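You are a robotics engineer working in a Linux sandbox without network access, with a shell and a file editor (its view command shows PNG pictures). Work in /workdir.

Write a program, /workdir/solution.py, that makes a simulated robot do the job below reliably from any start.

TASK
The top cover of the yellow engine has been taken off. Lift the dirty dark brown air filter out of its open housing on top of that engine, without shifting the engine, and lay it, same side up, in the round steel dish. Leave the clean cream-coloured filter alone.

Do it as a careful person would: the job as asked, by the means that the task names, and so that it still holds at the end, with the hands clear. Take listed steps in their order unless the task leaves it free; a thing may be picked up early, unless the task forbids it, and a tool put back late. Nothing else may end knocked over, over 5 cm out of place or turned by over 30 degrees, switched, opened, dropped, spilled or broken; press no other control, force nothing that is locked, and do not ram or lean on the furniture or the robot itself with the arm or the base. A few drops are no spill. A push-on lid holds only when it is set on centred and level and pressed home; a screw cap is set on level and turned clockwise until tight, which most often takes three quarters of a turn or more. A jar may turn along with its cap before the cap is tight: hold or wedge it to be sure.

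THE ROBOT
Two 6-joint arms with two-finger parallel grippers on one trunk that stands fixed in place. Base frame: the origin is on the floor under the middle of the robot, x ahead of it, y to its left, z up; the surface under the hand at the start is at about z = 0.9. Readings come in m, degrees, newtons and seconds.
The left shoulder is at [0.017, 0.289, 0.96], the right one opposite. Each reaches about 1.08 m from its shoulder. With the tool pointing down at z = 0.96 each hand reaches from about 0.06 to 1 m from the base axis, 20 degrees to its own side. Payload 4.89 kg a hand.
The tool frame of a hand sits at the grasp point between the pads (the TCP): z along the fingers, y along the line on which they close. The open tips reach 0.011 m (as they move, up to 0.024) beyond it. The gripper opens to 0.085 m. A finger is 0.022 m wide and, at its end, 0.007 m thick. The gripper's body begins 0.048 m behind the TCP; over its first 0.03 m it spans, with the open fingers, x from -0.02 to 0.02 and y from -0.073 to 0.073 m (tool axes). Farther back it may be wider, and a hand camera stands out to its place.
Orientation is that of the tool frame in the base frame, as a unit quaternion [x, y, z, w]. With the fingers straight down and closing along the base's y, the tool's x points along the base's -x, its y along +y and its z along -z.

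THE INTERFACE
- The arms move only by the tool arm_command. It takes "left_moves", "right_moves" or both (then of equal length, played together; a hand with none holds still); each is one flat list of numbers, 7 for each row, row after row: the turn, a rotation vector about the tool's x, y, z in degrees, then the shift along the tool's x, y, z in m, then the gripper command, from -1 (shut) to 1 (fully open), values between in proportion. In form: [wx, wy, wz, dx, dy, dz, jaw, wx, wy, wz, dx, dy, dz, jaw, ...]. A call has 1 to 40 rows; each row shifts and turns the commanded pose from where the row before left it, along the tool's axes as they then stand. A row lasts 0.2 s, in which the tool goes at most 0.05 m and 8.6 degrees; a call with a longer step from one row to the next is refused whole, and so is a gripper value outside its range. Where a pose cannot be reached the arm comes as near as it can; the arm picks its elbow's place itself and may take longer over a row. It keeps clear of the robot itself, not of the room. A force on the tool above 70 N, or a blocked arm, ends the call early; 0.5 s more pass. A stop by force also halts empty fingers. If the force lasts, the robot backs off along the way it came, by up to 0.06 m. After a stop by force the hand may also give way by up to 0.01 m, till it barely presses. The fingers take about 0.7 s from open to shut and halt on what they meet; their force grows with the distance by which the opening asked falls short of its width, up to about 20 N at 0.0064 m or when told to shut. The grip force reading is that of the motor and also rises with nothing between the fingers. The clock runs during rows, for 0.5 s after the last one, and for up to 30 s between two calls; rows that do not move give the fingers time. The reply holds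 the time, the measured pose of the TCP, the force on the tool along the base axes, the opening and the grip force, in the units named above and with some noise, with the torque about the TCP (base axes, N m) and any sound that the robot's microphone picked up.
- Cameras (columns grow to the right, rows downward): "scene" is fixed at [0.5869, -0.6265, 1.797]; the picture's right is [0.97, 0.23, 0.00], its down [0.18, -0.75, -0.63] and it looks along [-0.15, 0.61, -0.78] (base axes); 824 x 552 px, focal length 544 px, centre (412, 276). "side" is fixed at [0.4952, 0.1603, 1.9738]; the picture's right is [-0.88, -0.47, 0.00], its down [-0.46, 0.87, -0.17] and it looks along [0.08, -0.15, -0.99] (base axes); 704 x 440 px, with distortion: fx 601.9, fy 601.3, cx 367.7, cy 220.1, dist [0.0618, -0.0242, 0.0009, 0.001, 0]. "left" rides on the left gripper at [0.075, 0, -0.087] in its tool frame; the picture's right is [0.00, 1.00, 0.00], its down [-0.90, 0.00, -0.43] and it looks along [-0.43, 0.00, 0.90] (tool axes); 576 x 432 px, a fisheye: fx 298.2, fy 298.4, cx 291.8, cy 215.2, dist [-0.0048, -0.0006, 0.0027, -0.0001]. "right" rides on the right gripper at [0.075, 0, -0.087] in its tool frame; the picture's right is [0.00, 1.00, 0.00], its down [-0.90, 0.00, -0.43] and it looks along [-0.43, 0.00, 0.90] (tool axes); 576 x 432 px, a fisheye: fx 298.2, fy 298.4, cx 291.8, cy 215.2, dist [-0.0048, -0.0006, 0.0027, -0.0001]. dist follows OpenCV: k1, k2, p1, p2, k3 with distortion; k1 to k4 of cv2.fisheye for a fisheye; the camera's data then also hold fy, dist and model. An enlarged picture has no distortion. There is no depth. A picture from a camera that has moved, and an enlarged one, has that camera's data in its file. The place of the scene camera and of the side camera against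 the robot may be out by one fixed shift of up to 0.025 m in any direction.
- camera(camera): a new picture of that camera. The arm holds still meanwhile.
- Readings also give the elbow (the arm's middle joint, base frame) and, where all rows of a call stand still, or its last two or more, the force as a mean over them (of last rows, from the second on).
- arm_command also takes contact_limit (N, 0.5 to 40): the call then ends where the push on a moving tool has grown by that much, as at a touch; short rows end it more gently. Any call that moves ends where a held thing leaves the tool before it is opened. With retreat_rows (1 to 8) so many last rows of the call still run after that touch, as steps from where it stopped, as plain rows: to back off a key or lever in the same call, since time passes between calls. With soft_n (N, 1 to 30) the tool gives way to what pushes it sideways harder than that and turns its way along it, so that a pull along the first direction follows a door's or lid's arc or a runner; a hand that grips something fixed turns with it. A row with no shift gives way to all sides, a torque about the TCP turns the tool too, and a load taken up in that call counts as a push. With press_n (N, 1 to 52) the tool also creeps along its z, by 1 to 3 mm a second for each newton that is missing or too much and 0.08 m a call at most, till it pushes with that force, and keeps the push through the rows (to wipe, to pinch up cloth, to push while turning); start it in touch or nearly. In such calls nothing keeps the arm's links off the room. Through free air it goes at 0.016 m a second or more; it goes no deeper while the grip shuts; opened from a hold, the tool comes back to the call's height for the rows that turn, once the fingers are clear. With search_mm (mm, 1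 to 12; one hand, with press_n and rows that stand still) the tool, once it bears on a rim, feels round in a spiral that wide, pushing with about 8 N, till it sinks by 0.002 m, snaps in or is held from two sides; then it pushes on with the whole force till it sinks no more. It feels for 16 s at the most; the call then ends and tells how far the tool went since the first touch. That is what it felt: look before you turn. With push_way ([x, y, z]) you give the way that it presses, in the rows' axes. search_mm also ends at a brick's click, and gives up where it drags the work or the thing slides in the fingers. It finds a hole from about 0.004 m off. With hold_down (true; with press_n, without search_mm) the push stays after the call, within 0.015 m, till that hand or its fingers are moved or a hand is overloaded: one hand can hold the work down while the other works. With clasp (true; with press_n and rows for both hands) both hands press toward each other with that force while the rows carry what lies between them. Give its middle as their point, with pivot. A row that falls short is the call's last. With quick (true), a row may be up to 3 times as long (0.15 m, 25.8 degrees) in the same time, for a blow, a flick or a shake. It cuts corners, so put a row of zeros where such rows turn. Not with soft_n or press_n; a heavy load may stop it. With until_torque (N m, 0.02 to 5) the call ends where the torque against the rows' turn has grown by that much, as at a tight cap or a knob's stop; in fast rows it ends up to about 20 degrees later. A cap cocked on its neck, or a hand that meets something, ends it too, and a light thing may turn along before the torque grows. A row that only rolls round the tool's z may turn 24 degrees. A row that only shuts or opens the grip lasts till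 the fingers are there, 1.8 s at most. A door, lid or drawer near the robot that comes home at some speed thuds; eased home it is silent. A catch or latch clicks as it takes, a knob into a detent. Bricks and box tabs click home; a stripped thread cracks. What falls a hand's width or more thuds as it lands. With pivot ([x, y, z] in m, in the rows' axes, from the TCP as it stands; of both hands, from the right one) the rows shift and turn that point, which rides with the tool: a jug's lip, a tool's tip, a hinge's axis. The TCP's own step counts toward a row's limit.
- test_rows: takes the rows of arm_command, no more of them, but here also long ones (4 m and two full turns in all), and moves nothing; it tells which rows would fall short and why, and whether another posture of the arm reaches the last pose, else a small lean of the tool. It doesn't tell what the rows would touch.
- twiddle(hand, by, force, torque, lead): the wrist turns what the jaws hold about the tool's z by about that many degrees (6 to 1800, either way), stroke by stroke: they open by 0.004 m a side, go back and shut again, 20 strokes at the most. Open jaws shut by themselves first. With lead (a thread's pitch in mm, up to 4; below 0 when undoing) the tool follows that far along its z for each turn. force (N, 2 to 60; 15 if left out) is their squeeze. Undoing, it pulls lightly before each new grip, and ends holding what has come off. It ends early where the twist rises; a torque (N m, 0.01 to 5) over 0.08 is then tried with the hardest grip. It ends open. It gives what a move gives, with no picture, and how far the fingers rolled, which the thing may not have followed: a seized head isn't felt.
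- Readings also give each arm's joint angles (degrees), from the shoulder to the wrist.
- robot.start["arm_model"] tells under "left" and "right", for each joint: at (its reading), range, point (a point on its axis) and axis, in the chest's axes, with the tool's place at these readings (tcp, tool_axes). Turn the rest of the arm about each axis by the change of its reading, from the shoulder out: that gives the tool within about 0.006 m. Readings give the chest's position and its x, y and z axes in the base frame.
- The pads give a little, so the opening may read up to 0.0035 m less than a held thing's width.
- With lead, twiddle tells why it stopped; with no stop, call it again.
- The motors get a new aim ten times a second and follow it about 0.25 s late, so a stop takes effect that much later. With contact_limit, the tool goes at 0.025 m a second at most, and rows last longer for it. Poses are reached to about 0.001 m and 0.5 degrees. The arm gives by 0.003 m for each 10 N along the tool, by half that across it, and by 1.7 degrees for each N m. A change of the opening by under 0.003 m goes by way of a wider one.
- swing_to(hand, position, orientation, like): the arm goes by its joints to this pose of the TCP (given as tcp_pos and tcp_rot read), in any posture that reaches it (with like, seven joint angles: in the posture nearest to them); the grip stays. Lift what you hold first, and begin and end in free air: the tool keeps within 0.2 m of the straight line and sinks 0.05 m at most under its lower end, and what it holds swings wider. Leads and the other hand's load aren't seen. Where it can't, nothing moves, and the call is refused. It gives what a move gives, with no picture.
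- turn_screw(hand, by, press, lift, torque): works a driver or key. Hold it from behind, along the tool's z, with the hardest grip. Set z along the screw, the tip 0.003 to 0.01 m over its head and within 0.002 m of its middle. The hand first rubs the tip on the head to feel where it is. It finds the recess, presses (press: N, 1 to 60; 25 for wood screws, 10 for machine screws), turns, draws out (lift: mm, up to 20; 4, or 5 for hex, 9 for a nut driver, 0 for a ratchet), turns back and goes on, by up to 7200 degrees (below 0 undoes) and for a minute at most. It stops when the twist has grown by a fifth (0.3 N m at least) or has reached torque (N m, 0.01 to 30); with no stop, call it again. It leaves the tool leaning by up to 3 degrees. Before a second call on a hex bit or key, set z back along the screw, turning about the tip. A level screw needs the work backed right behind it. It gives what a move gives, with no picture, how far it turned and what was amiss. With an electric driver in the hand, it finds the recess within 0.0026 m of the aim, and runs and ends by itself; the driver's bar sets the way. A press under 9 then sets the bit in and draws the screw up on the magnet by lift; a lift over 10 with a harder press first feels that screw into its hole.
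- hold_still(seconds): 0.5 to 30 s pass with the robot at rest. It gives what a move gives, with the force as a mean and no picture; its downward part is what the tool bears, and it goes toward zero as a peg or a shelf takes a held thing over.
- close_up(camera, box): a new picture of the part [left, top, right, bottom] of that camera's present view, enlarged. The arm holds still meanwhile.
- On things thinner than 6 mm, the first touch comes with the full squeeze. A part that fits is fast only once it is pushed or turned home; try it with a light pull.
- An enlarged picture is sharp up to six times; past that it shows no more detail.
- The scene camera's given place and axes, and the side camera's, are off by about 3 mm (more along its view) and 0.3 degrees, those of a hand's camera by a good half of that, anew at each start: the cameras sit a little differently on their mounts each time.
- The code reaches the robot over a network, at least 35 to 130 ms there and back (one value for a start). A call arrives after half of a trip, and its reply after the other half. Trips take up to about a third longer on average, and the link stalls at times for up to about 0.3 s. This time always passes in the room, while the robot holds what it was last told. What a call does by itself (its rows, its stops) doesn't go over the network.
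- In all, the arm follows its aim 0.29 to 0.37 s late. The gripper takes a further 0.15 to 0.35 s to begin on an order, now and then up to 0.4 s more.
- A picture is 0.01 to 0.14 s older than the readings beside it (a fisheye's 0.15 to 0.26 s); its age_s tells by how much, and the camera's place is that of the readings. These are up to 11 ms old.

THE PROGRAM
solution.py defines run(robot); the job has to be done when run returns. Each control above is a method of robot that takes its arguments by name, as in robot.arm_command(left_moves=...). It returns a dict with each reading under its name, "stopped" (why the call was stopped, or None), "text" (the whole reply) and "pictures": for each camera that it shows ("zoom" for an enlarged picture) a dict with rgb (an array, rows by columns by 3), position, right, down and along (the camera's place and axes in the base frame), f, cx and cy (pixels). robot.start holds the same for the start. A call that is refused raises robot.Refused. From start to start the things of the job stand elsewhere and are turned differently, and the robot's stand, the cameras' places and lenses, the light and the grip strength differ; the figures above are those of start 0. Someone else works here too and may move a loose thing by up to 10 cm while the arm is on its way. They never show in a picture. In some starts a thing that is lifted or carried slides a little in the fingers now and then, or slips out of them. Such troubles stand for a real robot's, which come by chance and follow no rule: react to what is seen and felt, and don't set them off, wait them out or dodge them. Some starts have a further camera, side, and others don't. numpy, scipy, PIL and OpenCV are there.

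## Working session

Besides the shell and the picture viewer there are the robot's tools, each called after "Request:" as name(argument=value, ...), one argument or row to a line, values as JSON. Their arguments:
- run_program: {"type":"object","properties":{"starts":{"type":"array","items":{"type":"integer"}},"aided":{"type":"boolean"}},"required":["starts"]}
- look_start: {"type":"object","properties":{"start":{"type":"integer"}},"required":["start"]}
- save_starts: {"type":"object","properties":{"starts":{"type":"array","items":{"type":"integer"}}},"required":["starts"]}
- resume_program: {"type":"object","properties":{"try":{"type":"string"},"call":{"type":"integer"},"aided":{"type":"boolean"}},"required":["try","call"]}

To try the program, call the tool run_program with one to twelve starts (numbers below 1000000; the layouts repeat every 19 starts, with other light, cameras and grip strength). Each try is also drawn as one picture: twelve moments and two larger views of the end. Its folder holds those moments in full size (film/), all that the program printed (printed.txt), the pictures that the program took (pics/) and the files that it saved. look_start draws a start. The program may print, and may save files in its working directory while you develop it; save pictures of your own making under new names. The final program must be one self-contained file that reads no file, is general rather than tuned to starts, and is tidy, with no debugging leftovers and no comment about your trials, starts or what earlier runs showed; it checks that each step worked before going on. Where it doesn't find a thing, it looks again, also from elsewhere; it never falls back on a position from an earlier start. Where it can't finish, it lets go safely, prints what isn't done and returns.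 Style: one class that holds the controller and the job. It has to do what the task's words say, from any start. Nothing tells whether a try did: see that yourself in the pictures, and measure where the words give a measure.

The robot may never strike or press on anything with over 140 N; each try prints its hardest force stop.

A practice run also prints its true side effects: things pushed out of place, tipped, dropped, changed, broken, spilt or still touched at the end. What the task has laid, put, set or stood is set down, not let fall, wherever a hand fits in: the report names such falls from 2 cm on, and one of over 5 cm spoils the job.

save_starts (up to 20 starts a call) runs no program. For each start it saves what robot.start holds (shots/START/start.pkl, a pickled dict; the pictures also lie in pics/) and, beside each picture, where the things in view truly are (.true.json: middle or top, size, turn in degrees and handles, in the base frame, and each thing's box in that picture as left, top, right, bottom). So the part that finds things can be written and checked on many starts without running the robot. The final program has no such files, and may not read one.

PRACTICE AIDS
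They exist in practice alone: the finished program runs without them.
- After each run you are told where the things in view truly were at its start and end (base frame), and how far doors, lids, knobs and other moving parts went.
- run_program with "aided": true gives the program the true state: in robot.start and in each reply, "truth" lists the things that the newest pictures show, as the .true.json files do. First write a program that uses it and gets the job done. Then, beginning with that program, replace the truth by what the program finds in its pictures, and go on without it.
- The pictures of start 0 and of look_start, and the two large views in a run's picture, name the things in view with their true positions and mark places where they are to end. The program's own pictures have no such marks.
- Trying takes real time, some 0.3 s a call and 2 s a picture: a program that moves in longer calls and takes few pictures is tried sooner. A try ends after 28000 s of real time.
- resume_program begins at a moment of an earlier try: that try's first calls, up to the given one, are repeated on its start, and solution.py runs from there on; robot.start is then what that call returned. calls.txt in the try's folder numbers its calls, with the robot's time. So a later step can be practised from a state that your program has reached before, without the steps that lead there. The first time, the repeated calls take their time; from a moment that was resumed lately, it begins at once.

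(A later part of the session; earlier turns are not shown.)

```bash
cd /workdir/dev; cat parts/d_pic.py parts/e_find.py parts/f_filter.py
```

```text
    # ------------------------------------------------------------------ pictures

    @staticmethod
    def project(pic, points):
        """Pixel coordinates of points; those that the lens can't see land outside the picture."""
        axes = np.array([pic["right"], pic["down"], pic["along"]], np.float32)
        x, y, z = np.moveaxis((points - pic["position"]).astype(np.float32) @ axes.T, -1, 0)
        radius = np.hypot(x, y) + 1e-9
        angle = np.arctan2(radius, z)
        k = pic.get("dist", np.zeros(5)).tolist()
        if pic.get("model") == "fisheye":
            t = angle ** 2
            scale = angle * (1 + t * (k[0] + t * (k[1] + t * (k[2] + t * k[3])))) / radius
            a, b, seen = x * scale, y * scale, angle < 1.3
        else:
            a, b, seen = x / np.maximum(z, 1e-3), y / np.maximum(z, 1e-3), angle < 0.95
            t = a * a + b * b
            gain = 1 + t * (k[0] + t * (k[1] + t * k[4]))
            a, b = (a * gain + 2 * k[2] * a * b + k[3] * (t + 2 * a * a),
                    b * gain + 2 * k[3] * a * b + k[2] * (t + 2 * b * b))
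        pixels = np.stack([pic["f"] * a + pic["cx"], pic.get("fy", pic["f"]) * b + pic["cy"]], -1)
        return np.where(seen[..., None], pixels, -9999).astype(np.float32)

    def sample(self, pic, points):
        """A picture's tone at each of an array of points; NaN where it doesn't show them."""
        pixels = self.project(pic, points).reshape(-1, 2)
        sheet = np.pad(pixels, ((0, -len(pixels) % 512), (0, 0))).reshape(-1, 512, 2)
        values = cv2.remap(pic["tone"], sheet, None, cv2.INTER_LINEAR, borderValue=(np.nan,) * 4)
        return values.reshape(-1, values.shape[-1])[:len(pixels)].reshape(*points.shape[:-1], -1)

    @staticmethod
    def grid(area, step, z):
        """A level array of points over (x from, x to, y from, y to)."""
        x, y = np.meshgrid(np.arange(area[0], area[1], step), np.arange(area[2], area[3], step), indexing="ij")
        return np.stack([x, y, np.full_like(x, z)], -1)

    def robot_mask(self, pic, camera):
        """Where the arms, the hands and a held filter hide a picture's view."""
        hidden = np.zeros(pic["rgb"].shape[:2], np.uint8)
        for hand in ("left", "right"):
            place, turn = self.pose(hand)
            pads, gripper, mounted = self.hand_parts(round(self.width(hand), 3))
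            parts = pads + gripper + (mounted if camera != hand else [])
            parts += [self.held.load] if self.held and hand == self.hand else []
            parts = [place + turn.apply(part) for part in parts]
            if camera != hand:
                cube = self.box((-0.05,) * 3, (0.05,) * 3, 0.1)
                parts += [middle + cube for middle in self.links(hand, np.array(self.state[hand + "_joint angles"]))]
            for part in parts:
                pixels = self.project(pic, part)
                pixels = pixels[pixels[:, 0] > -9999].astype(np.int32)
                if len(pixels) > 2:
                    cv2.fillConvexPoly(hidden, cv2.convexHull(pixels), 1)
        if pic.get("model") == "fisheye":
            rows, columns = np.indices(hidden.shape)
            hidden[np.hypot(columns - pic["cx"], rows - pic["cy"]) > 1.03 * pic["f"]] = 1
        return cv2.dilate(hidden, np.ones((7, 7), np.uint8)) > 0

    def develop(self, pic, camera):
        """Add 'tone' (logs of brightness, red/green and green/blue; NaN where hidden) and the tone of the 'wood'."""
        rgb = cv2.GaussianBlur(pic["rgb"].astype(np.float32), (0, 0), 0.8) + 4
        red, green, blue = np.moveaxis(np.log(rgb), -1, 0)
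        pic = dict(pic, tone=np.dstack([np.log(rgb.mean(-1)), red - green, green - blue]))
        pic["tone"][self.robot_mask(pic, camera)] = np.nan
        bench = self.sample(pic, self.grid(self.AREA, 0.01, self.BENCH)).reshape(-1, 3)
        brown = bench[(bench[:, 1] > 0.08) & (bench[:, 1] < 0.45) & (np.abs(bench[:, 2] - 0.15) < 0.25)]
        return dict(pic, wood=np.median(brown, 0) if len(brown) > 20 else np.array([4.8, 0.2, 0.15]))

    def picture(self, camera):
        """A new picture; a hand's camera also improves the map."""
        pic = self.develop(self.robot.camera(camera=camera)["pictures"][camera], camera)
        if camera in self.opening:
            self.carve(pic, 0.003)
            self.survey()
        return pic

    def close_up(self, near):
        """An enlarged picture of what lies round a point, from the working hand's camera."""
        lens = self.robot.start["pictures"][self.hand]
        place, turn = self.pose(self.hand)
        first_turn = Rot.from_quat(self.robot.start[self.hand + "_tcp_rot"])
        point = self.robot.start[self.hand + "_tcp_pos"] + (first_turn * turn.inv()).apply(near - place)
        half = lens["f"] * np.arctan(0.085 / np.linalg.norm(point - lens["position"]))
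        size = np.array(lens["rgb"].shape[1::-1]) - 1
        middle = np.clip(self.project(lens, point), 20, size - 20)
        box = np.concatenate([np.maximum(middle - half, 0), np.minimum(middle + half, size)])
        reply = self.robot.close_up(camera=self.hand, box=[int(edge) for edge in box])
        return self.develop(reply["pictures"]["zoom"], self.hand)

    def single_out(self, pic, near):
        """Add a fourth value to the tone: how much more usual it is close to a point than round about it."""
        tone = pic["tone"][..., :3]
        scale = pic["f"] / np.linalg.norm(near - pic["position"])
        radius = np.hypot(*(np.indices(tone.shape[:2]) - self.project(pic, near)[::-1, None, None])) / scale
        bins = np.clip((np.nan_to_num(tone) - (2, -0.6, -0.6)) / (0.1, 0.03, 0.04), 0, 39).astype(int) @ (1600, 40, 1)
        close, around = (
            ndimage.gaussian_filter(np.bincount(part, minlength=40 ** 3).reshape(40, 40, 40) / max(len(part), 1), 0.8)
            for part in (bins[np.isfinite(tone[..., 0]) & zone] for zone in (radius < 0.035, radius > 0.055)))
        shaded = np.roll(around, -3, 0)
        share = (close / (close + 3 * around + shaded + 1e-6)).astype(np.float32).ravel()[bins]
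        return dict(pic, tone=np.dstack([tone, cv2.GaussianBlur(share, (0, 0), 0.0006 * scale)]))

    @staticmethod
    def yellow(tone):
        """How yellow a tone is, from 0 to 1."""
        return np.clip((tone[..., 2] - np.abs(tone[..., 1] - 0.1) - 0.2) / 0.2, 0, 1)

    @staticmethod
    def climb(score, start, spread, rounds=10, size=120):
        """Raise a score that takes many parameter rows at once; gives the best row and its score."""
        random = np.random.default_rng(0)
        best, spread = np.array(start, float), np.array(spread, float)
        middle = best
        for _ in range(rounds):
            rows = np.vstack([best, middle, middle + spread * random.standard_normal((size, len(best)))])
            values = score(rows)
            elite = rows[np.argsort(-values)[:size // 8]]
            best, middle, spread = elite[0], elite.mean(0), 0.4 * spread + 0.7 * elite.std(0)
        return best, values.max()


    # ------------------------------------------------------------------ finding the housing and the dish

    def spot_housing(self, pics):
        """Rough place of the housing: a dark patch of the filter's size with yellow all round it, or None."""
        step = 0.004
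        points = self.grid(self.AREA, step, self.BENCH + self.TRAY_TOP)
        radius = np.hypot(*np.mgrid[-13:14, -13:14]) * step
        disc, ring = radius < 0.017, (radius > 0.038) & (radius < 0.05)
        maps = []
        for pic in pics:
            tone = self.sample(pic, points)
            yellow = np.nan_to_num(self.yellow(tone))
            dark = (tone[..., 0] < pic["wood"][0] - 0.1) * (1 - yellow)
            maps.append(cv2.filter2D(dark, -1, disc / disc.sum()) * cv2.filter2D(yellow, -1, ring / ring.sum()) ** 2)
        agreed = sum(ndimage.maximum_filter(one, 11) for one in maps)
        score = np.max(maps, 0) * (agreed > 0.9 * agreed.max())
        best = np.unravel_index(score.argmax(), score.shape)
        return points[best] if score[best] > 0.25 else None

    def housing_score(self, pics, rows, band):
        """How well rows of (x, y, yaw) lay the walls' outer edge on the end of the yellow, and their inner
        edge on the step to the deeper yellow of their shaded sides."""
        along = np.linspace(-0.9, 0.9, 24)
        outward = np.repeat([1j, -1j, 1, -1], len(along))

        def across(pic, half):
            edge = np.concatenate([along * half[0] + 1j * half[1], along * half[0] - 1j * half[1],
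                                   half[0] + 1j * along * half[1], -half[0] + 1j * along * half[1]])
            for offset in (-band, band):
                flat = (edge + offset * outward) * np.exp(1j * rows[:, 2:]) + rows[:, :1] + 1j * rows[:, 1:2]
                yield self.sample(pic, np.dstack([flat.real, flat.imag, 0 * flat.real + self.BENCH + self.TRAY_TOP]))

        total = 0
        for pic in pics:
            (wall, beyond), (side, top) = across(pic, self.TRAY_OUTSIDE), across(pic, self.TRAY_INSIDE)
            total = total + np.nan_to_num(self.yellow(wall) - self.yellow(beyond)).mean(1)
            total = total + np.nan_to_num(np.tanh((side - top)[..., 2] / 0.3) * self.yellow(top)).mean(1)
        return total / len(pics)

    def fit_housing(self, pics, near):
        """The housing's pose, with x toward the engine's handle, and its score."""
        rows = np.array([(*point[:2], yaw) for yaw in np.radians(np.arange(0, 180, 6))
                         for point in self.grid((-0.07, 0.071, -0.07, 0.071), 0.007, 0).reshape(-1, 3) + near])
        row = rows[self.housing_score(pics, rows, 0.008).argmax()]
        for band in (0.005, 0.002):
            row, score = self.climb(lambda many: self.housing_score(pics, many, band), row, (band, band, 8 * band))
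        place, turn = np.array([*row[:2], self.BENCH]), Rot.from_euler("z", row[2])
        beyond = self.grid((0.125, 0.2, -0.05, 0.05), 0.005, self.TRAY_TOP - 0.005).reshape(-1, 3)
        ends = np.stack([place + turn.apply(beyond * (end, 1, 1)) for end in (1, -1)])
        handle = sum(np.nansum(self.yellow(self.sample(pic, ends)), 1) for pic in pics).argmax()
        return (place, turn * Rot.from_euler("z", np.pi * handle)), score

    def dish_score(self, pic, rows, band):
        """How well rows of (x, y) lay the dish's rim between grey steel inside and another colour outside."""
        angles = np.linspace(0, 2 * np.pi, 60, endpoint=False)
        ring = np.stack([np.cos(angles), np.sin(angles), 0 * angles], -1)
        middles = np.insert(rows, 2, self.BENCH + self.DISH_RIM, 1)[:, None]
        inside, outside = (self.sample(pic, middles + (self.DISH_RADIUS + offset) * ring) for offset in (-band, band))
        colour = [np.hypot(tone[..., 1] - 0.02, 0.5 * (tone[..., 2] - 0.04)) for tone in (inside, outside)]
        steps = np.tanh((colour[1] - colour[0]) / 0.07) * np.clip((0.22 - colour[0]) / 0.1, 0, 1)
        return np.nansum(steps, 1) / np.maximum(np.isfinite(steps).sum(1), 0.6 * len(angles))

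    def fit_dish(self, pic, area):
        """Middle of the dish on the bench, and how sure that is."""
        rows = self.grid(area, 0.007, 0)[..., :2].reshape(-1, 2)
        row = rows[self.dish_score(pic, rows, 0.006).argmax()]
        row, score = self.climb(lambda many: self.dish_score(pic, many, 0.005) + self.dish_score(pic, many, 0.002),
                                row, (0.004, 0.004), rounds=6)
        return np.array([*row, self.BENCH]), score / 2

    # ------------------------------------------------------------------ finding the filter

    def dark_patches(self, pics):
        """Points on the floor, the likeliest first, where pictures show a dull dark thing and nothing else stood."""
        points = np.dstack([self.cells[..., :2], self.floor + 0.012])[::2, ::2]
        votes, views = np.zeros((2, *points.shape[:2]))
        for pic in pics:
            tone = self.sample(pic, points)
            light, red, green = np.moveaxis(tone - pic["wood"], -1, 0)
            dull = (np.minimum(red, red - green) < -0.1) & (light < 0.05) & (tone[..., 2] < 0.55)
            sight = pic["position"] - points
            weight = (sight[..., 2] / np.linalg.norm(sight, axis=-1)) ** 3 * np.isfinite(light)
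            weight *= self.in_sight(points, pic["position"])
            votes += weight * np.fmax(dull * np.clip(0.6 - light, 0, 1), 0.7 * (light < -0.9))
            views += weight
        dark = votes / np.maximum(views, 0.4) * self.vacant[::2, ::2]
        disc = np.hypot(*np.mgrid[-5:6, -5:6]) < 5.3
        share = cv2.filter2D(dark, -1, disc / disc.sum())
        score = share * (1 - cv2.blur(dark, (31, 31)))
        way = np.linspace(self.trail[0], self.trail[-1], 8)[:, None, None, :2]
        score *= 0.6 + 0.4 * np.exp(-np.linalg.norm(points[..., :2] - way, axis=-1).min(0) ** 2 / 0.15 ** 2)
        patches = []
        while len(patches) < 3 and score.max() > 0.22:
            middle = peak = points[np.unravel_index(score.argmax(), score.shape)]
            for _ in range(3):
                close = np.linalg.norm(points - middle, axis=-1) < 0.042
                middle = np.average(points[close], 0, (share * dark)[close] + 1e-6)
            patches.append(middle - 0.012 * self.UP)
            score[np.linalg.norm((points - peak)[..., :2], axis=-1) < 0.065] = 0
        return patches

    def hull_edges(self):
        """The planes of the filter's outline, and for each edge the two planes that meet in it and its ends.

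        The light passes between the tips of the pleats, so the outline ends a little under them.
        """
        hull = ConvexHull(np.minimum(self.FILTER_CORNERS, (1, 1, 0.007)))
        pairs = [(i, j) for i, row in enumerate(hull.neighbors) for j in row
                 if i < j and not np.allclose(hull.equations[i], hull.equations[j])]
        ends = np.array([hull.points[np.intersect1d(hull.simplices[i], hull.simplices[j])] for i, j in pairs])
        return (hull.equations, *np.transpose(pairs), ends)

    def outline_score(self, pics, places, turns, band):
        """How well poses of the filter lay its outline round what is dark and unlike its surroundings."""
        planes, first, second, ends = self.filter_edges
        matrices, total = turns.as_matrix(), 0
        for pic in pics:
            eyes = np.einsum("nji,nj->ni", matrices, pic["position"] - places)
            facing = eyes @ planes[:, :3].T + planes[:, 3] > 0
            which, edge = np.nonzero(facing[:, first] != facing[:, second])
            start, stop = np.einsum("nij,nkj->kni", matrices[which], ends[edge])
            sight = places[which] + (start + stop) / 2 - pic["position"]
            outward = np.cross(stop - start, sight / np.linalg.norm(sight, axis=1, keepdims=True))
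            length = np.linalg.norm(outward, axis=1) + 1e-9
            outward *= (np.sign((outward * start).sum(1)) / length)[:, None]
            rim = np.linspace(start, stop, 17, axis=1)[:, 1::2]
            core, inside, outside = (self.sample(pic, places[which, None] + share * rim + offset * outward[:, None])
                                     for share, offset in ((0.65, 0), (1, -band), (1, band)))
            step = outside - inside
            contrast = np.tanh((step[..., 0] + 2 * np.hypot(step[..., 1], 0.5 * step[..., 2]) - 0.1) / 0.5)
            fit = np.nan_to_num(0.5 * contrast - 0.5 * step[..., 3] - 0.3 * np.nan_to_num(1 - core[..., 3]), nan=0.1)
            total = total + np.bincount(which, fit.mean(1) * length) / np.bincount(which, length)
        return total / len(pics)

    def refine(self, pics, pose, level, bands):
        """Improve a pose of the filter, keeping its height and tilt if level is set; gives it and its score."""
        place, turn = pose
        spread = np.array([1, 1, 0, 0, 0, 35] if level else [1, 1, 1, 35, 35, 35])
        for band in bands:
            row, score = self.climb(
                lambda rows: self.outline_score(pics, place + rows[:, :3], Rot.from_rotvec(rows[:, 3:]) * turn, band),
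                np.zeros(6), spread * band, rounds=6 if level else 10)
            place, turn = place + row[:3], Rot.from_rotvec(row[3:]) * turn
        return (place, turn), score

    def resting(self, floor, turn):
        """Pose of the filter with its lowest corner at the height of a point, and its middle over it."""
        return floor - turn.apply(self.FILTER_CORNERS)[:, 2].min() * self.UP, turn

    def pleats(self, pics, pose):
        """Strength of the stripes on the face where a pose has the pleats; NaN if no picture shows that face."""
        place, turn = pose
        face = self.grid((-0.024, 0.024, -0.014, 0.015), 0.0005, 0.007)[:, ::8]
        waves = np.exp(2j * np.pi * np.outer(np.linspace(0.85, 1.15, 7) / self.PLEAT_PITCH, face[:, 0, 0]))
        strengths = [np.nan]
        for pic in pics:
            sight = turn.inv().apply(pic["position"] - place)
            light = self.sample(pic, place + face @ turn.as_matrix().T)[..., 0]
            if sight[2] > 0.25 * np.linalg.norm(sight) and np.isfinite(light).mean() > 0.7:
                light = np.nan_to_num(light - np.nanmean(light))
                light -= ndimage.gaussian_filter1d(light, 8, axis=0)
                strengths.append(np.median(np.abs(waves @ light).max(0)) * 2 / len(face))
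        return np.fmax.reduce(strengths)

    def darkness(self, pics, pose):
        """Log brightness of the filter against that of the wood."""
        body = pose[0] + pose[1].apply(self.box((-0.026, -0.016, -0.004), (0.026, 0.016, 0.004), 0.002))
        light = np.concatenate([self.sample(pic, body)[:, 0] for pic in pics])
        return np.percentile(light[np.isfinite(light)], 30) - self.wood[0] if np.isfinite(light).any() else 0

    def fit_flat(self, pic, near):
        """Pose of the filter lying pleats up on the floor near a point, from one close-up, or None."""
        middle = np.append(near[:2], self.read(self.floor, near) + 0.01)
        pics = [self.single_out(pic, middle)]
        spots = self.grid((-0.018, 0.019, -0.018, 0.019), 0.006, 0).reshape(-1, 3) + middle
        yaws = np.repeat(np.arange(0, 180, 12), len(spots))
        places, turns = np.tile(spots, (15, 1)), Rot.from_euler("z", yaws[:, None], degrees=True)
        best = int(self.outline_score(pics, places, turns, 0.006).argmax())
        pics = [self.single_out(pic, places[best])]
        pose, score = self.refine(pics, (places[best], turns[best]), True, (0.004, 0.002))
        self.log('flat', score, self.pleats(pics, pose), self.darkness(pics, pose), pose)
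        sure = score > self.FILTER_SURE and self.pleats(pics, pose) > self.STRIPED and self.darkness(pics, pose) < -0.2
        return pose if sure else None

    def fit_any(self, views, near):
        """Pose of the filter lying any way over a point, from close-ups from several sides, or None."""
        tilts = np.array([(0, 0), (0, 0), (0, 180), (0, 90), (0, 30), (0, 60), (90, 0), (30, 0), (60, 0)])
        random, count = np.random.default_rng(0), 700 * len(tilts)
        angles = np.column_stack([random.uniform(0, 360, count), tilts.repeat(700, 0)])
        turns = Rot.from_euler("ZYX", angles, degrees=True)
        places = near + random.uniform((-0.02, -0.02, -0.006), (0.02, 0.02, 0.016), (count, 3))
        places[:, 2] -= (turns.as_matrix()[:, 2] @ self.FILTER_CORNERS.T).min(1)
        pics = [self.single_out(view, near + 0.015 * self.UP) for view in views]
        leaders = self.outline_score(pics, places, turns, 0.007).reshape(len(tilts), -1).argmax(1)
        fits = [self.refine(pics, (places[i], turns[int(i)]), False, (0.006, 0.003))
                for i in leaders + 700 * np.arange(len(tilts))]
        place, turn = max(fits, key=lambda fit: fit[1])[0]
        pics = [self.single_out(view, place) for view in views]
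        sides = [self.refine(pics, (place, turn * flip), False, (0.003, 0.002)) for flip in self.RESTS[::3]]
        pose, score = max(sides, key=lambda side: (np.nan_to_num(self.pleats(pics, side[0]), nan=self.STRIPED), side[1]))
        self.log('any', score, self.pleats(pics, pose), self.darkness(pics, pose), pose)
        if score < self.FILTER_SURE or self.darkness(pics, pose) > -0.2:
            return None
        return self.settle(pics, pose, score)

    def settle(self, pics, pose, score):
        """Take the nearest way of lying on the floor instead of a free pose, if it fits about as well."""
        place, turn = pose
        up = max((turn.apply(rest.inv().apply(self.UP)) for rest in self.RESTS), key=lambda axis: axis[2])
        level = self.resting(np.append(place[:2], self.read(self.floor, place)),
                             Rot.from_rotvec(np.cross(up, self.UP) / np.sinc(np.arccos(min(up[2], 1)) / np.pi)) * turn)
        if up[2] < 0.88 or abs(level[0][2] - place[2]) > 0.009:
            return pose
        level, level_score = self.refine(pics, level, True, (0.002,))
        self.log('settle', level_score, 0, 0, level)
        return level if level_score > score - 0.1 else pose
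```

```bash
cd /workdir/dev; cat parts/g_map.py parts/h_plan.py
```

```text
    # ------------------------------------------------------------------ what stands on the bench

    def carve(self, pic, doubt):
        """Mark as empty all space through which a picture shows bare wood; doubt is how far its aim may be out."""
        light, red, green = np.moveaxis(pic["tone"] - pic["wood"], -1, 0)
        wood = (np.abs(light) < 0.55) & (red > -0.09) & (red < 0.2) & (np.abs(green) < 0.17) & (green - red < 0.1)
        scale = pic["f"] / (pic["position"][2] - self.BENCH)
        wood = cv2.medianBlur(wood.astype(np.uint8), 2 * int(0.006 * scale) + 1)
        wood = (cv2.distanceTransform(wood, cv2.DIST_L2, 3) > doubt * scale).astype(np.float32)
        self.solid[self.solid] = ~(self.sample(dict(pic, tone=np.dstack([wood] * 3)), self.voxels[self.solid])[:, 0] > 0.5)

    def survey(self):
        """Make the maps: the floor that the filter can lie on, and the heights of all that stands there."""
        rows, columns = ((np.arange(count) + 1) // 3 for count in self.cells.shape[:2])
        carved = 0.01 * np.cumprod(self.solid, 2).sum(2)
        height = carved.take(rows, 0, mode="clip").take(columns, 1, mode="clip")
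        self.bare = height == 0
        front = ndimage.grey_opening(self.bare.argmax(0), size=int(0.2 / self.CELL))
        height[np.arange(len(height))[:, None] < front + 3] = 0
        floor = np.zeros_like(height)
        self.vacant = self.bare.copy()
        if self.dish is not None:
            radius = np.linalg.norm(self.cells - self.dish, axis=-1)
            inside, near = radius < self.DISH_RADIUS + 0.003, radius < self.DISH_RADIUS + 0.02
            height[near & (height < 0.2)] = 0
            height[inside] = np.interp(radius[inside], (self.DISH_FLOOR_RADIUS, self.DISH_RADIUS),
                                       (self.DISH_FLOOR, self.DISH_RIM))
            floor[inside] = self.DISH_FLOOR
            self.bare &= ~inside
            self.vacant |= near
        if self.housing is not None:
            along, across, _ = np.moveaxis((self.cells - self.housing[0]) @ self.housing[1].as_matrix(), -1, 0)
            off = np.maximum(np.abs(across) - self.ENGINE_HALF_WIDTH,
                             np.maximum(self.ENGINE_ENDS[0] - along, along - self.ENGINE_ENDS[1]))
            tray = (np.abs(along) < self.TRAY_INSIDE[0]) & (np.abs(across) < self.TRAY_INSIDE[1])
            height[off < 0.06] = np.minimum(height[off < 0.06], self.TRAY_TOP)
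            height[off < 0] = floor[off < 0] = self.TRAY_TOP
            height[(off < 0) & (along > self.TRAY_OUTSIDE[0] + 0.03)] = self.HANDLE_TOP
            height[tray] = floor[tray] = self.TRAY_FLOOR
            self.bare &= off > 0
            self.vacant |= (off < 0) & (np.abs(along) < self.TRAY_OUTSIDE[0] + 0.005)
        self.floor = self.BENCH + floor
        self.heights = {}
        for margin in (0, 0.002, 0.006, 0.01, 0.05):
            disc = cv2.getStructuringElement(cv2.MORPH_ELLIPSE, (2 * round(margin / self.CELL) + 1,) * 2)
            self.heights[margin] = self.BENCH + cv2.dilate(height.astype(np.float32), disc)

    def read(self, chart, points):
        """A map's values under points."""
        cells = np.rint((points[..., :2] - self.AREA[::2]) / self.CELL).astype(int)
        return chart[np.clip(cells[..., 0], 0, chart.shape[0] - 1), np.clip(cells[..., 1], 0, chart.shape[1] - 1)]

    def clearance(self, points, margin):
        """Least height of points above what stands within a margin of them."""
        return (points[:, 2] - self.read(self.heights[margin], points)).min()

    def in_sight(self, points, eye):
        """Which points an eye above them sees past the things on the bench."""
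        rise = (eye - points) / np.maximum(eye[2] - points[..., 2:], 0.01)
        steps = (points + height * rise for height in np.arange(0.02, 0.22, 0.015))
        return np.all([step[..., 2] > self.read(self.heights[0], step) for step in steps], 0)

    def hand_room(self, pose, widths, margin):
        """Free height under the hand at all these openings, keeping its pads a margin from things beside them."""
        place, matrix, room = pose[0], pose[1].as_matrix().T, np.inf
        for width in widths:
            pads, gripper, mounted = self.hand_parts(round(width, 3))
            room = min(room, self.clearance(place + np.concatenate(pads) @ matrix, margin),
                       self.clearance(place + np.concatenate(gripper + mounted) @ matrix, 0.01) - 0.006)
        return room

    def arm_room(self, hand, pose, spare):
        """Free height under the forearm and wrist at a pose; minus infinity if it is out of reach."""
        angles = self.solve(hand, pose, spare)
        if angles is None:
            return -np.inf
        points = self.links(hand, angles)
        return self.clearance(points[-22:], 0.05) - 0.05

    def bare_spots(self):
        """A few places on the bench with as much bare wood round them as can be had, near the dish."""
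        free = cv2.distanceTransform(np.pad(self.bare, 1).astype(np.uint8), cv2.DIST_L2, 5)[1:-1, 1:-1] * self.CELL
        score = np.where(free > 0.06, free - 0.15 * np.linalg.norm(self.cells - self.dish, axis=-1), -np.inf)
        spots = []
        while len(spots) < 3 and np.isfinite(score.max()):
            spots.append(self.cells[np.unravel_index(score.argmax(), score.shape)])
            score[np.linalg.norm(self.cells - spots[-1], axis=-1) < 0.08] = -np.inf
        return spots

    # ------------------------------------------------------------------ planning

    def effort(self, hand, pose):
        """Cost of an awkward yaw and of a change of hands."""
        return 4 * abs(self.attitude(hand, pose)[2]) + 15 * (hand != (self.hand or "left"))

    def reachable(self, hand, pose):
        """Whether an arm gets to a pose and to the one above it, clear of the things and of its joints' ends."""
        return all(self.arm_room(hand, self.raised(pose, height), 12) > 0 for height in (0, self.HOVER))

    def viewpoint(self, point, earlier):
        """A hand and a pose for it that show a point well, from another side than the earlier pictures do."""
        sides = [(pic["position"] - point) / np.linalg.norm(pic["position"] - point) for pic in earlier]
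        options = []
        for hand, distance, lean, yaw in itertools.product([self.hand] if self.held else self.opening,
                                                           (0.19, 0.26, 0.34), (0, 12, 24), range(0, 360, 40)):
            turn = Rot.from_euler("ZY", (yaw, -lean), degrees=True) * self.DOWN
            side = -turn.apply(self.CLEAR_VIEW)
            pose = (point + distance * side - turn.apply(self.CAMERA), turn)
            apart = min([35] + [np.degrees(np.arccos(min(side @ other, 1))) for other in sides])
            swing = (turn * self.pose(hand)[1].inv()).magnitude()
            cost = 80 * distance + 0.2 * lean + 2 * swing + 2 * self.effort(hand, pose) - 1.5 * apart
            options.append((cost, hand, pose, point + distance * side))
        for _, hand, pose, eye in sorted(options, key=lambda option: option[0]):
            if (self.in_sight(point + 0.025 * self.UP, eye) and self.hand_room(pose, [self.OPEN], 0.01) > 0.035
                    and self.arm_room(hand, pose, 12) > 0.01):
                return hand, pose
        raise RuntimeError(f"no hand can look at {np.round(point, 2)}")

    def way_in(self, centred, axis, top):
        """How the hand gets round the filter from above, or None: its opening and the poses to go through.

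        Where the filter lies against a wall, one finger comes down over the wall and pushes it away by its top.
        """
        place, turn = centred
        closing, frame = turn.as_matrix()[:, 1], 2 * self.FILTER_CORNERS[:, axis].max()
        openings = (min(self.OPEN, frame + 0.024), frame + 0.01)
        choices = itertools.product((0.006, 0.002), openings, (0, 0.005, -0.005, 0.011, -0.011, 0.017, -0.017, 0.022, -0.022))
        for margin, opening, shift in sorted(choices, key=lambda c: abs(c[2]) - 2 * c[0] - c[1]):
            final = (place + shift * closing, turn)
            if (any(np.linalg.norm(final[0] - at) < 0.004 and (turn * to.inv()).magnitude() < 0.3 for at, to in self.blocked)
                    or self.hand_room(final, np.linspace(opening, self.FILTER_WIDTHS[axis], 4), margin) < 0.002):
                continue
            play = (opening - frame) / 2 - 0.002
            if abs(shift) <= play:
                return opening, [final]
            entry = (place + np.sign(shift) * min(play, 0.003) * closing, turn)
            lift = max(0, 0.001 - self.hand_room(entry, [opening], 0.002))
            if place[2] + lift + self.lowest_tip(turn, opening) < top - 0.002:
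                return opening, [self.raised(entry, lift), self.raised(final, lift), final]
        return None

    def lowest_tip(self, turn, width):
        """Height of the lowest corner of the pads against the TCP."""
        return turn.apply(np.concatenate(self.hand_parts(round(width, 3))[0]))[:, 2].min()

    def grasps(self, pose, rest):
        """Grasps, the easiest first, with which the filter can be turned so that it comes to lie in a given way."""
        place, turn = pose
        top = place[2] + turn.apply(self.FILTER_CORNERS)[:, 2].max()
        options = []
        for axis, sign, lean in itertools.product(range(3), (1, -1), self.LEANS):
            closing = sign * turn.as_matrix()[:, axis]
            if abs(closing[2]) > 0.6:
                continue
            down = (closing * closing[2] - self.UP) / np.sqrt(1 - closing[2] ** 2)
            along = Rot.from_rotvec(closing * np.radians(lean)).apply(down)
            hand_turn = Rot.from_matrix(np.column_stack([np.cross(closing, along), closing, along]))
            # What the hand's lean can't make up is left to the filter, which rocks flat once it is let go.
            last_turn = rest * turn.inv() * hand_turn
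            last_lean = 180 - self.tilt(last_turn)
            slack = np.clip(last_lean - 39, 0, 22 if self.tilt(rest) < 1 else 0)
            if last_lean - slack > 55:
                continue
            hinge = np.cross(last_turn.apply(self.UP), -self.UP)
            lying = Rot.from_rotvec(hinge / (np.linalg.norm(hinge) + 1e-9) * np.radians(slack)) * rest
            for hand, (depth, shallow) in itertools.product(self.opening, ((0.003, 0), (-0.003, 8), (-0.008, 20))):
                centred = (place + (depth - self.tip(self.FILTER_WIDTHS[axis])) * along, hand_turn)
                cost = (lean ** 2 + last_lean ** 2) / 60 + 15 * axis + shallow + self.effort(hand, centred)
                options.append((cost, hand, centred, axis, down, lying))
        for _, hand, centred, axis, down, lying in sorted(options, key=lambda option: option[0]):
            if centred[0][2] + self.lowest_tip(centred[1], self.FILTER_WIDTHS[axis]) > top - 0.0065:
                continue
            way = self.way_in(centred, axis, top)
            if way and self.reachable(hand, way[1][-1]):
                inside = (centred[1].inv().apply(place - centred[0]), centred[1].inv() * turn)
                yield SimpleNamespace(
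                    hand=hand, opening=way[0], poses=way[1], down=down, width=self.FILTER_WIDTHS[axis], inside=inside,
                    rest=rest, lying=lying, load=inside[0] + inside[1].apply(self.box(*self.FILTER_BOX, 0.012)))

    def set_downs(self, grasp, spots):
        """Hand poses, the easiest first, that lay a grasped filter on one of the spots, each with the filter's pose."""
        options = []
        for (order, spot), yaw in itertools.product(enumerate(spots), range(0, 360, 20)):
            floor, spin = np.append(spot[:2], self.read(self.floor, spot)), Rot.from_euler("z", yaw, degrees=True)
            place, turn = self.resting(floor, spin * grasp.lying)
            hand_turn = turn * grasp.inside[1].inv()
            pose = (place - hand_turn.apply(grasp.inside[0]), hand_turn)
            options.append((3 * order + self.effort(grasp.hand, pose), pose, self.resting(floor, spin * grasp.rest)))
        for _, pose, result in sorted(options, key=lambda option: option[0]):
            if (self.hand_room(pose, (grasp.width, grasp.width + self.RELEASE), 0.006) > 0.001
                    and self.reachable(grasp.hand, pose)):
                yield pose, result

    def plan(self, pose, goals):
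        """The next grasp and set-down on a way to the first of the goals, or None.

        A goal is a way of lying and the spots for it. A later one is only taken as a step toward an earlier one.
        """
        for rank, (rest, spots) in enumerate(goals):
            if self.tilt(rest) > self.tilt(pose[1]) + 45:
                continue
            dead_ends = []
            for grasp in itertools.islice(self.grasps(pose, rest), 12):
                for target, result in self.set_downs(grasp, spots):
                    key = np.concatenate([result[0], result[1].as_matrix()[:, 0]]).round(2).tolist()
                    if key in dead_ends or len(dead_ends) > 12:
                        continue
                    if rank == 0 or self.plan(result, goals[:rank]):
                        return grasp, target, rank == 0
                    dead_ends.append(key)
        return None
```

```bash
cd /workdir/dev; cat parts/i_move.py parts/j_job.py parts/z_log.py
```

```text
    # ------------------------------------------------------------------ moving

    def follow(self, hand, poses, step=0.045, **options):
        """Take the tool through poses in rows of at most a length; gives why it was stopped, or None."""
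        rows, (place, turn) = [], self.pose(hand)
        for next_place, next_turn in poses:
            spin = (turn.inv() * next_turn).as_rotvec()
            count = int(max(np.linalg.norm(next_place - place) / step, np.degrees(np.linalg.norm(spin)) / 8)) + 1
            for index in range(count):
                shift = (turn * Rot.from_rotvec(spin * index / count)).inv().apply((next_place - place) / count)
                rows.append([*np.degrees(spin / count), *shift, 2 * self.opening[hand] / self.OPEN - 1])
            place, turn = next_place, next_turn
        for first in range(0, len(rows), 40):
            moves = {hand + "_moves": np.ravel(rows[first:first + 40]).tolist()}
            self.state = self.robot.arm_command(**moves, **options)
            self.trace(hand)
            if self.held and hand == self.hand:
                self.check_hold()
            if self.state["stopped"]:
                return self.state["stopped"]
        return None

    def check_hold(self):
        """Note where the filter has been carried, and raise if it has left the fingers."""
        self.trail = [self.trail[0], self.pose(self.hand)[0]]
        if self.width(self.hand) < 0.6 * self.held.width or "left the tool" in (self.state["stopped"] or ""):
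            self.held, self.fallen = None, True
            raise RuntimeError("the filter slipped out of the fingers")

    def grip(self, opening):
        self.opening[self.hand] = opening
        self.state = self.robot.arm_command(**{self.hand + "_moves": [0] * 6 + [2 * opening / self.OPEN - 1]})

    def route(self, hand, goal):
        """Poses that lead to a goal over the things on the bench; with the filter in hand, no higher than need be."""
        start, base = self.pose(hand), self.base(hand)
        first, last = self.attitude(hand, start), self.attitude(hand, goal)
        count = int(max(np.linalg.norm((goal[0] - start[0])[:2]) / 0.028, np.linalg.norm(last - first) / 0.09)) + 2
        places = np.linspace(start[0], goal[0], count)
        radii = np.linalg.norm((places - base)[:, :2], axis=1, keepdims=True)
        places[:, :2] = base[:2] + (places - base)[:, :2] * np.maximum(1, min(0.36, *radii[[0, -1], 0]) / radii)
        turns = [self.turn_for(hand, place, way) for place, way in zip(places, np.linspace(first, last, count))]
        carrying = self.held and hand == self.hand
        if carrying:
            places[1:-1, 2] = min(start[0][2], goal[0][2])
        for place, turn in zip(places, turns):
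            room = self.hand_room((place, turn), [self.width(hand)], 0.01)
            if carrying:
                room = min(room, self.clearance(place + turn.apply(self.held.load), 0.01))
            place[2] += max(0, 0.018 - room)
            room = self.arm_room(hand, (place, turn), 0)
            if np.isfinite(room):
                place[2] += max(0, 0.005 - room)
        apart = np.abs(np.subtract.outer(np.arange(count), np.arange(count)))
        places[:, 2] = (places[:, 2] - 0.033 * np.maximum(apart - 1, 0) - 0.005 * (apart > 0)).max(1)
        poses = list(zip(places, turns))
        return poses[int(places[0, 2] < start[0][2] + 0.002):] + [goal] * int(places[-1, 2] > goal[0][2] + 1e-6)

    def travel(self, hand, goal):
        """Go to a pose in free air, and check that the hand got there."""
        stopped = self.follow(hand, self.route(hand, goal))
        place, turn = self.pose(hand)
        if stopped or np.linalg.norm(place - goal[0]) > 0.008 or (turn * goal[1].inv()).magnitude() > 0.08:
            raise RuntimeError(f"the {hand} hand didn't get to {np.round(goal[0], 2)}: {stopped or 'it fell short'}")

    def feel(self, pose):
        """Go slowly toward a pose until the hand meets something; gives how far short of it that was, or None."""
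        stopped = self.follow(self.hand, [pose], 0.005, contact_limit=4)
        return np.linalg.norm(self.pose(self.hand)[0] - pose[0]) if stopped else None

    def use(self, hand):
        """Make a hand the working one, and park the other out to its own side."""
        if hand != self.hand:
            idle, side = ("right", -1) if hand == "left" else ("left", 1)
            place = self.base(idle) + (0.33, 0.3 * side, 0.32)
            self.travel(idle, (place, self.turn_for(idle, place, np.zeros(3))))
            self.hand = hand

    def look_at(self, point, earlier=()):
        """Bring a hand's camera over a point and take a picture."""
        hand, pose = self.viewpoint(point, earlier)
        self.use(hand)
        self.travel(hand, pose)
        return self.picture(hand)

    # ------------------------------------------------------------------ the job

    def on_floor(self, point):
        return np.append(point[:2], self.read(self.floor, point))

    def search_points(self, z):
        """Points over the bench for a hand's camera to look at when the other pictures don't show a thing."""
        return [np.array([x, y, z]) for x, y in ((0.55, 0.0), (0.68, 0.2), (0.5, -0.25), (0.7, -0.15))]

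    def find_housing(self, pics):
        """Find the housing roughly in the pictures, else in new ones, and measure it from above."""
        for point in self.search_points(self.BENCH + self.TRAY_TOP) + [None]:
            near = self.spot_housing(pics)
            earlier = []
            while near is not None and len(earlier) < 2:
                earlier.append(self.look_at(near, earlier))
                pose, score = self.fit_housing(earlier[-1:], near)
                self.log('housing', score, 0, 0, pose)
                if score > self.HOUSING_SURE:
                    self.housing, self.trail = pose, [near]
                    return self.survey()
            if point is not None:
                pics = [self.look_at(point), self.picture("scene")]
        raise RuntimeError("the engine's open housing wasn't found")

    def find_dish(self, pics):
        """Find the dish in the pictures, else in new ones."""
        for point in [self.dish] * (self.dish is not None) + self.search_points(self.BENCH) + [None]:
            for pic in pics:
                middle, score = self.fit_dish(pic, self.AREA)
                self.log('dish', score, 0, 0, (middle, self.DOWN))
                if score > self.DISH_SURE:
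                    self.dish = middle
                    return self.survey()
            if point is not None:
                pics = [self.look_at(point), self.picture("scene")]
        raise RuntimeError("the steel dish wasn't found")

    def dish_shift(self, pic):
        """Measure the dish again; gives how far it is from where it was thought to be."""
        before = self.dish
        middle, score = self.fit_dish(pic, (before[0] - 0.13, before[0] + 0.13, before[1] - 0.13, before[1] + 0.13))
        self.log('dish again', score, 0, 0, (middle, self.DOWN))
        if score > self.DISH_SURE * (0.6 if np.linalg.norm(middle - before) < 0.01 else 1):
            self.dish = middle
            self.survey()
        else:
            self.find_dish([])
        return np.linalg.norm(self.dish - before)

    def study(self, near, pic, aim):
        """Pose of the filter at a dark patch, or None if it is something else; the hand has just looked at aim."""
        if np.linalg.norm(near - aim) > 0.04:
            pic = self.look_at(near)
            near = min(self.dark_patches([pic]) + [near + (0.05, 0, 0)], key=lambda patch: np.linalg.norm(patch - near))
        if np.linalg.norm((near - self.dish)[:2]) < 0.13:
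            self.dish_shift(pic)
        views = [self.close_up(near + 0.01 * self.UP)]
        pose = None if self.fallen else self.fit_flat(views[0], near)
        if pose:
            return pose
        while len(views) < 3:
            hand, viewpoint = self.viewpoint(near, views)
            self.use(hand)
            self.travel(hand, viewpoint)
            views.append(self.close_up(near + 0.01 * self.UP))
        return self.fit_any(views, near)

    def find_filter(self):
        """Look for the dirty filter where it was last, then all over the bench."""
        first, last = self.trail[0], self.trail[-1]
        points = np.linspace(last, first, int(np.linalg.norm((last - first)[:2]) / 0.14) + 1)
        for aims in (points, [self.housing[0], self.dish, (self.housing[0] + self.dish) / 2]):
            aims = [self.on_floor(aim) for aim in aims]
            pics = [self.look_at(aim) for aim in aims]
            pic, aim = pics[-1], aims[-1]
            for near in self.dark_patches(pics + [self.picture("scene")] * (len(aims) > 1)):
                pose = self.study(near, pic, aim)
                if pose:
                    self.trail = [pose[0]]
                    return pose
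                aim = aim + np.inf
        raise RuntimeError("the dirty filter wasn't found")

    def lies_flat(self, pose):
        return self.tilt(pose[1]) < 8 and abs(pose[0][2] - 0.01 - self.read(self.floor, pose[0])) < 0.005

    def pick(self, grasp, pose):
        """Take hold of the filter and lift it."""
        self.use(grasp.hand)
        self.opening[self.hand] = grasp.opening
        place, turn = grasp.poses[0]
        self.travel(self.hand, (place - self.HOVER * grasp.down, turn))
        if not self.fallen and self.tilt(turn) > 155:
            now = self.fit_flat(self.close_up(pose[0]), pose[0])
            if (now is None or np.linalg.norm(now[0] - pose[0]) > 0.005
                    or abs(now[1].apply([1, 0, 0]) @ pose[1].apply([0, 1, 0])) > 0.12):
                raise RuntimeError("the filter isn't where it was")
        for stage in grasp.poses:
            short = self.feel(stage)
            if short is not None and short > 0.0035:
                self.blocked.append(grasp.poses[-1])
                raise RuntimeError("the fingers met something on their way round the filter")
            if short is not None:
                self.follow(self.hand, [self.raised(self.pose(self.hand), 0.0012)])
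        self.grip(0)
        if not grasp.width - 0.006 < self.width(self.hand) < grasp.width + 0.009:
            self.fallen = True
            self.grip(grasp.opening)
            raise RuntimeError("the fingers didn't shut on the filter's sides")
        self.held, self.laid = grasp, False
        if self.follow(self.hand, [self.raised(self.pose(self.hand), 0.03)], 0.005, contact_limit=12):
            raise RuntimeError("the filter caught on something")

    def lay(self, target):
        """Lower the held filter from above a hand pose until it bears; gives how much higher than planned that is."""
        if self.feel(self.raised(target, -0.012)) is None:
            raise RuntimeError("nothing was felt under the filter")
        return self.pose(self.hand)[0][2] - target[0][2]

    def release(self):
        """Open the fingers a little, rise clear, and open them fully."""
        self.held = None
        self.grip(min(self.OPEN, max(self.opening[self.hand], self.width(self.hand) + self.RELEASE)))
        self.follow(self.hand, [self.raised(self.pose(self.hand), self.HOVER)], 0.015)
        self.opening[self.hand] = self.OPEN

    def put(self, target, into_dish):
        """Carry the filter to a hand pose and set it down; over the dish, aim anew while that is off."""
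        for _ in range(5):
            self.travel(self.hand, self.raised(target, self.HOVER))
            steady = not into_dish or self.dish_shift(self.picture(self.hand)) < 0.005
            if steady and np.linalg.norm(self.pose(self.hand)[0] - self.raised(target, self.HOVER)[0]) < 0.008:
                if self.lay(target) < 0.012 or not into_dish or self.dish_shift(self.picture(self.hand)) < 0.008:
                    self.trail = [self.pose(self.hand)[0] + target[1].apply(self.held.inside[0])]
                    self.laid, self.fallen = into_dish, not into_dish
                    return self.release()
                self.follow(self.hand, [self.raised(self.pose(self.hand), self.HOVER)])
            target = next(self.set_downs(self.held, [self.dish]), [None])[0]
            if target is None:
                break
        raise RuntimeError("the filter couldn't be set down in the dish")

    def let_go(self):
        """Leave the hand empty and free, setting a held filter back where it was taken from."""
        try:
            if self.held:
                back = self.held.poses[-1]
                self.travel(self.hand, self.raised(back, 0.03))
                self.lay(back)
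        except (RuntimeError, self.robot.Refused) as trouble:
            print("While setting the filter back:", trouble)
            if self.held:
                self.feel(self.raised(self.pose(self.hand), self.BENCH - self.pose(self.hand)[0][2]))
        if self.held:
            self.trail, self.fallen = [self.pose(self.hand)[0]], True
            self.release()
        elif self.hand:
            self.follow(self.hand, [self.raised(self.pose(self.hand), 0.02)])
            self.opening[self.hand] = self.OPEN

    def step(self, pics):
        """Look, and move the filter once if that is still needed; gives whether the job is done."""
        if self.dish is None:
            self.find_dish([pics[camera] for camera in ("right", "left", "scene")])
        if self.housing is None:
            self.find_housing(list(pics.values()))
        pose = self.find_filter()
        if self.laid and self.lies_flat(pose) and np.linalg.norm((pose[0] - self.dish)[:2]) < 0.03:
            return True
        spots = self.bare_spots()
        plan = self.plan(pose, [(self.RESTS[0], [self.dish])] + [(rest, spots) for rest in self.RESTS])
        if plan is None:
            self.blocked = []
            raise RuntimeError("no clear way to take hold of the filter was found")
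        grasp, target, into_dish = plan
        self.logplan(grasp, target, into_dish)
        self.pick(grasp, pose)
        self.put(target, into_dish)
        return False

    def run(self):
        pics = {camera: self.develop(pic, camera) for camera, pic in self.robot.start["pictures"].items()}
        for camera, pic in pics.items():
            self.carve(pic, 0.003 if camera in self.opening else 0.018)
        self.wood = pics["left"]["wood"]
        self.survey()
        done, trouble = False, "it didn't come to lie flat there"
        for _ in range(self.ATTEMPTS):
            try:
                done = self.step(pics)
            except (RuntimeError, self.robot.Refused) as error:
                trouble = error
                print("Looking again:", trouble)
                self.let_go()
            if done:
                break
        if self.hand:
            place, turn = self.pose(self.hand)
            self.follow(self.hand, [self.raised((place, turn), np.clip(self.BENCH + 0.22 - place[2], 0, 0.1))])
        print("Done: the dirty filter lies in the dish, pleats up." if done else
              f"Not done: the dirty filter isn't seen to lie pleats up in the dish ({trouble}).")

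    def log(self, tag, score, a, b, pose):
        print(f'   {tag} {score:.2f}' + (f' pl {a:.2f} dk {b:.2f}' if b else ''), np.round(pose[0], 4), np.round(pose[1].as_euler('ZYX', degrees=True)) if 'dish' not in tag else '')

    def logplan(self, g, target, into):
        print('   plan', g.hand, 'w', g.width, 'open', round(g.opening, 3), 'n', len(g.poses), g.poses[-1][0].round(4), np.degrees(self.attitude(g.hand, g.poses[-1])).round(), '->', target[0].round(3), np.degrees(self.attitude(g.hand, target)).round(), 'dish' if into else f'rest {self.tilt(g.rest):.0f}')

    def trace(self, hand):
        s = self.state
        if s['stopped']: print('   stop', s['clock'], s['stopped'][:30], s[hand + '_tcp_pos'], s[hand + '_force'], s[hand + '_gripper_width'])


def run(robot):
    FilterJob(robot).run()
```

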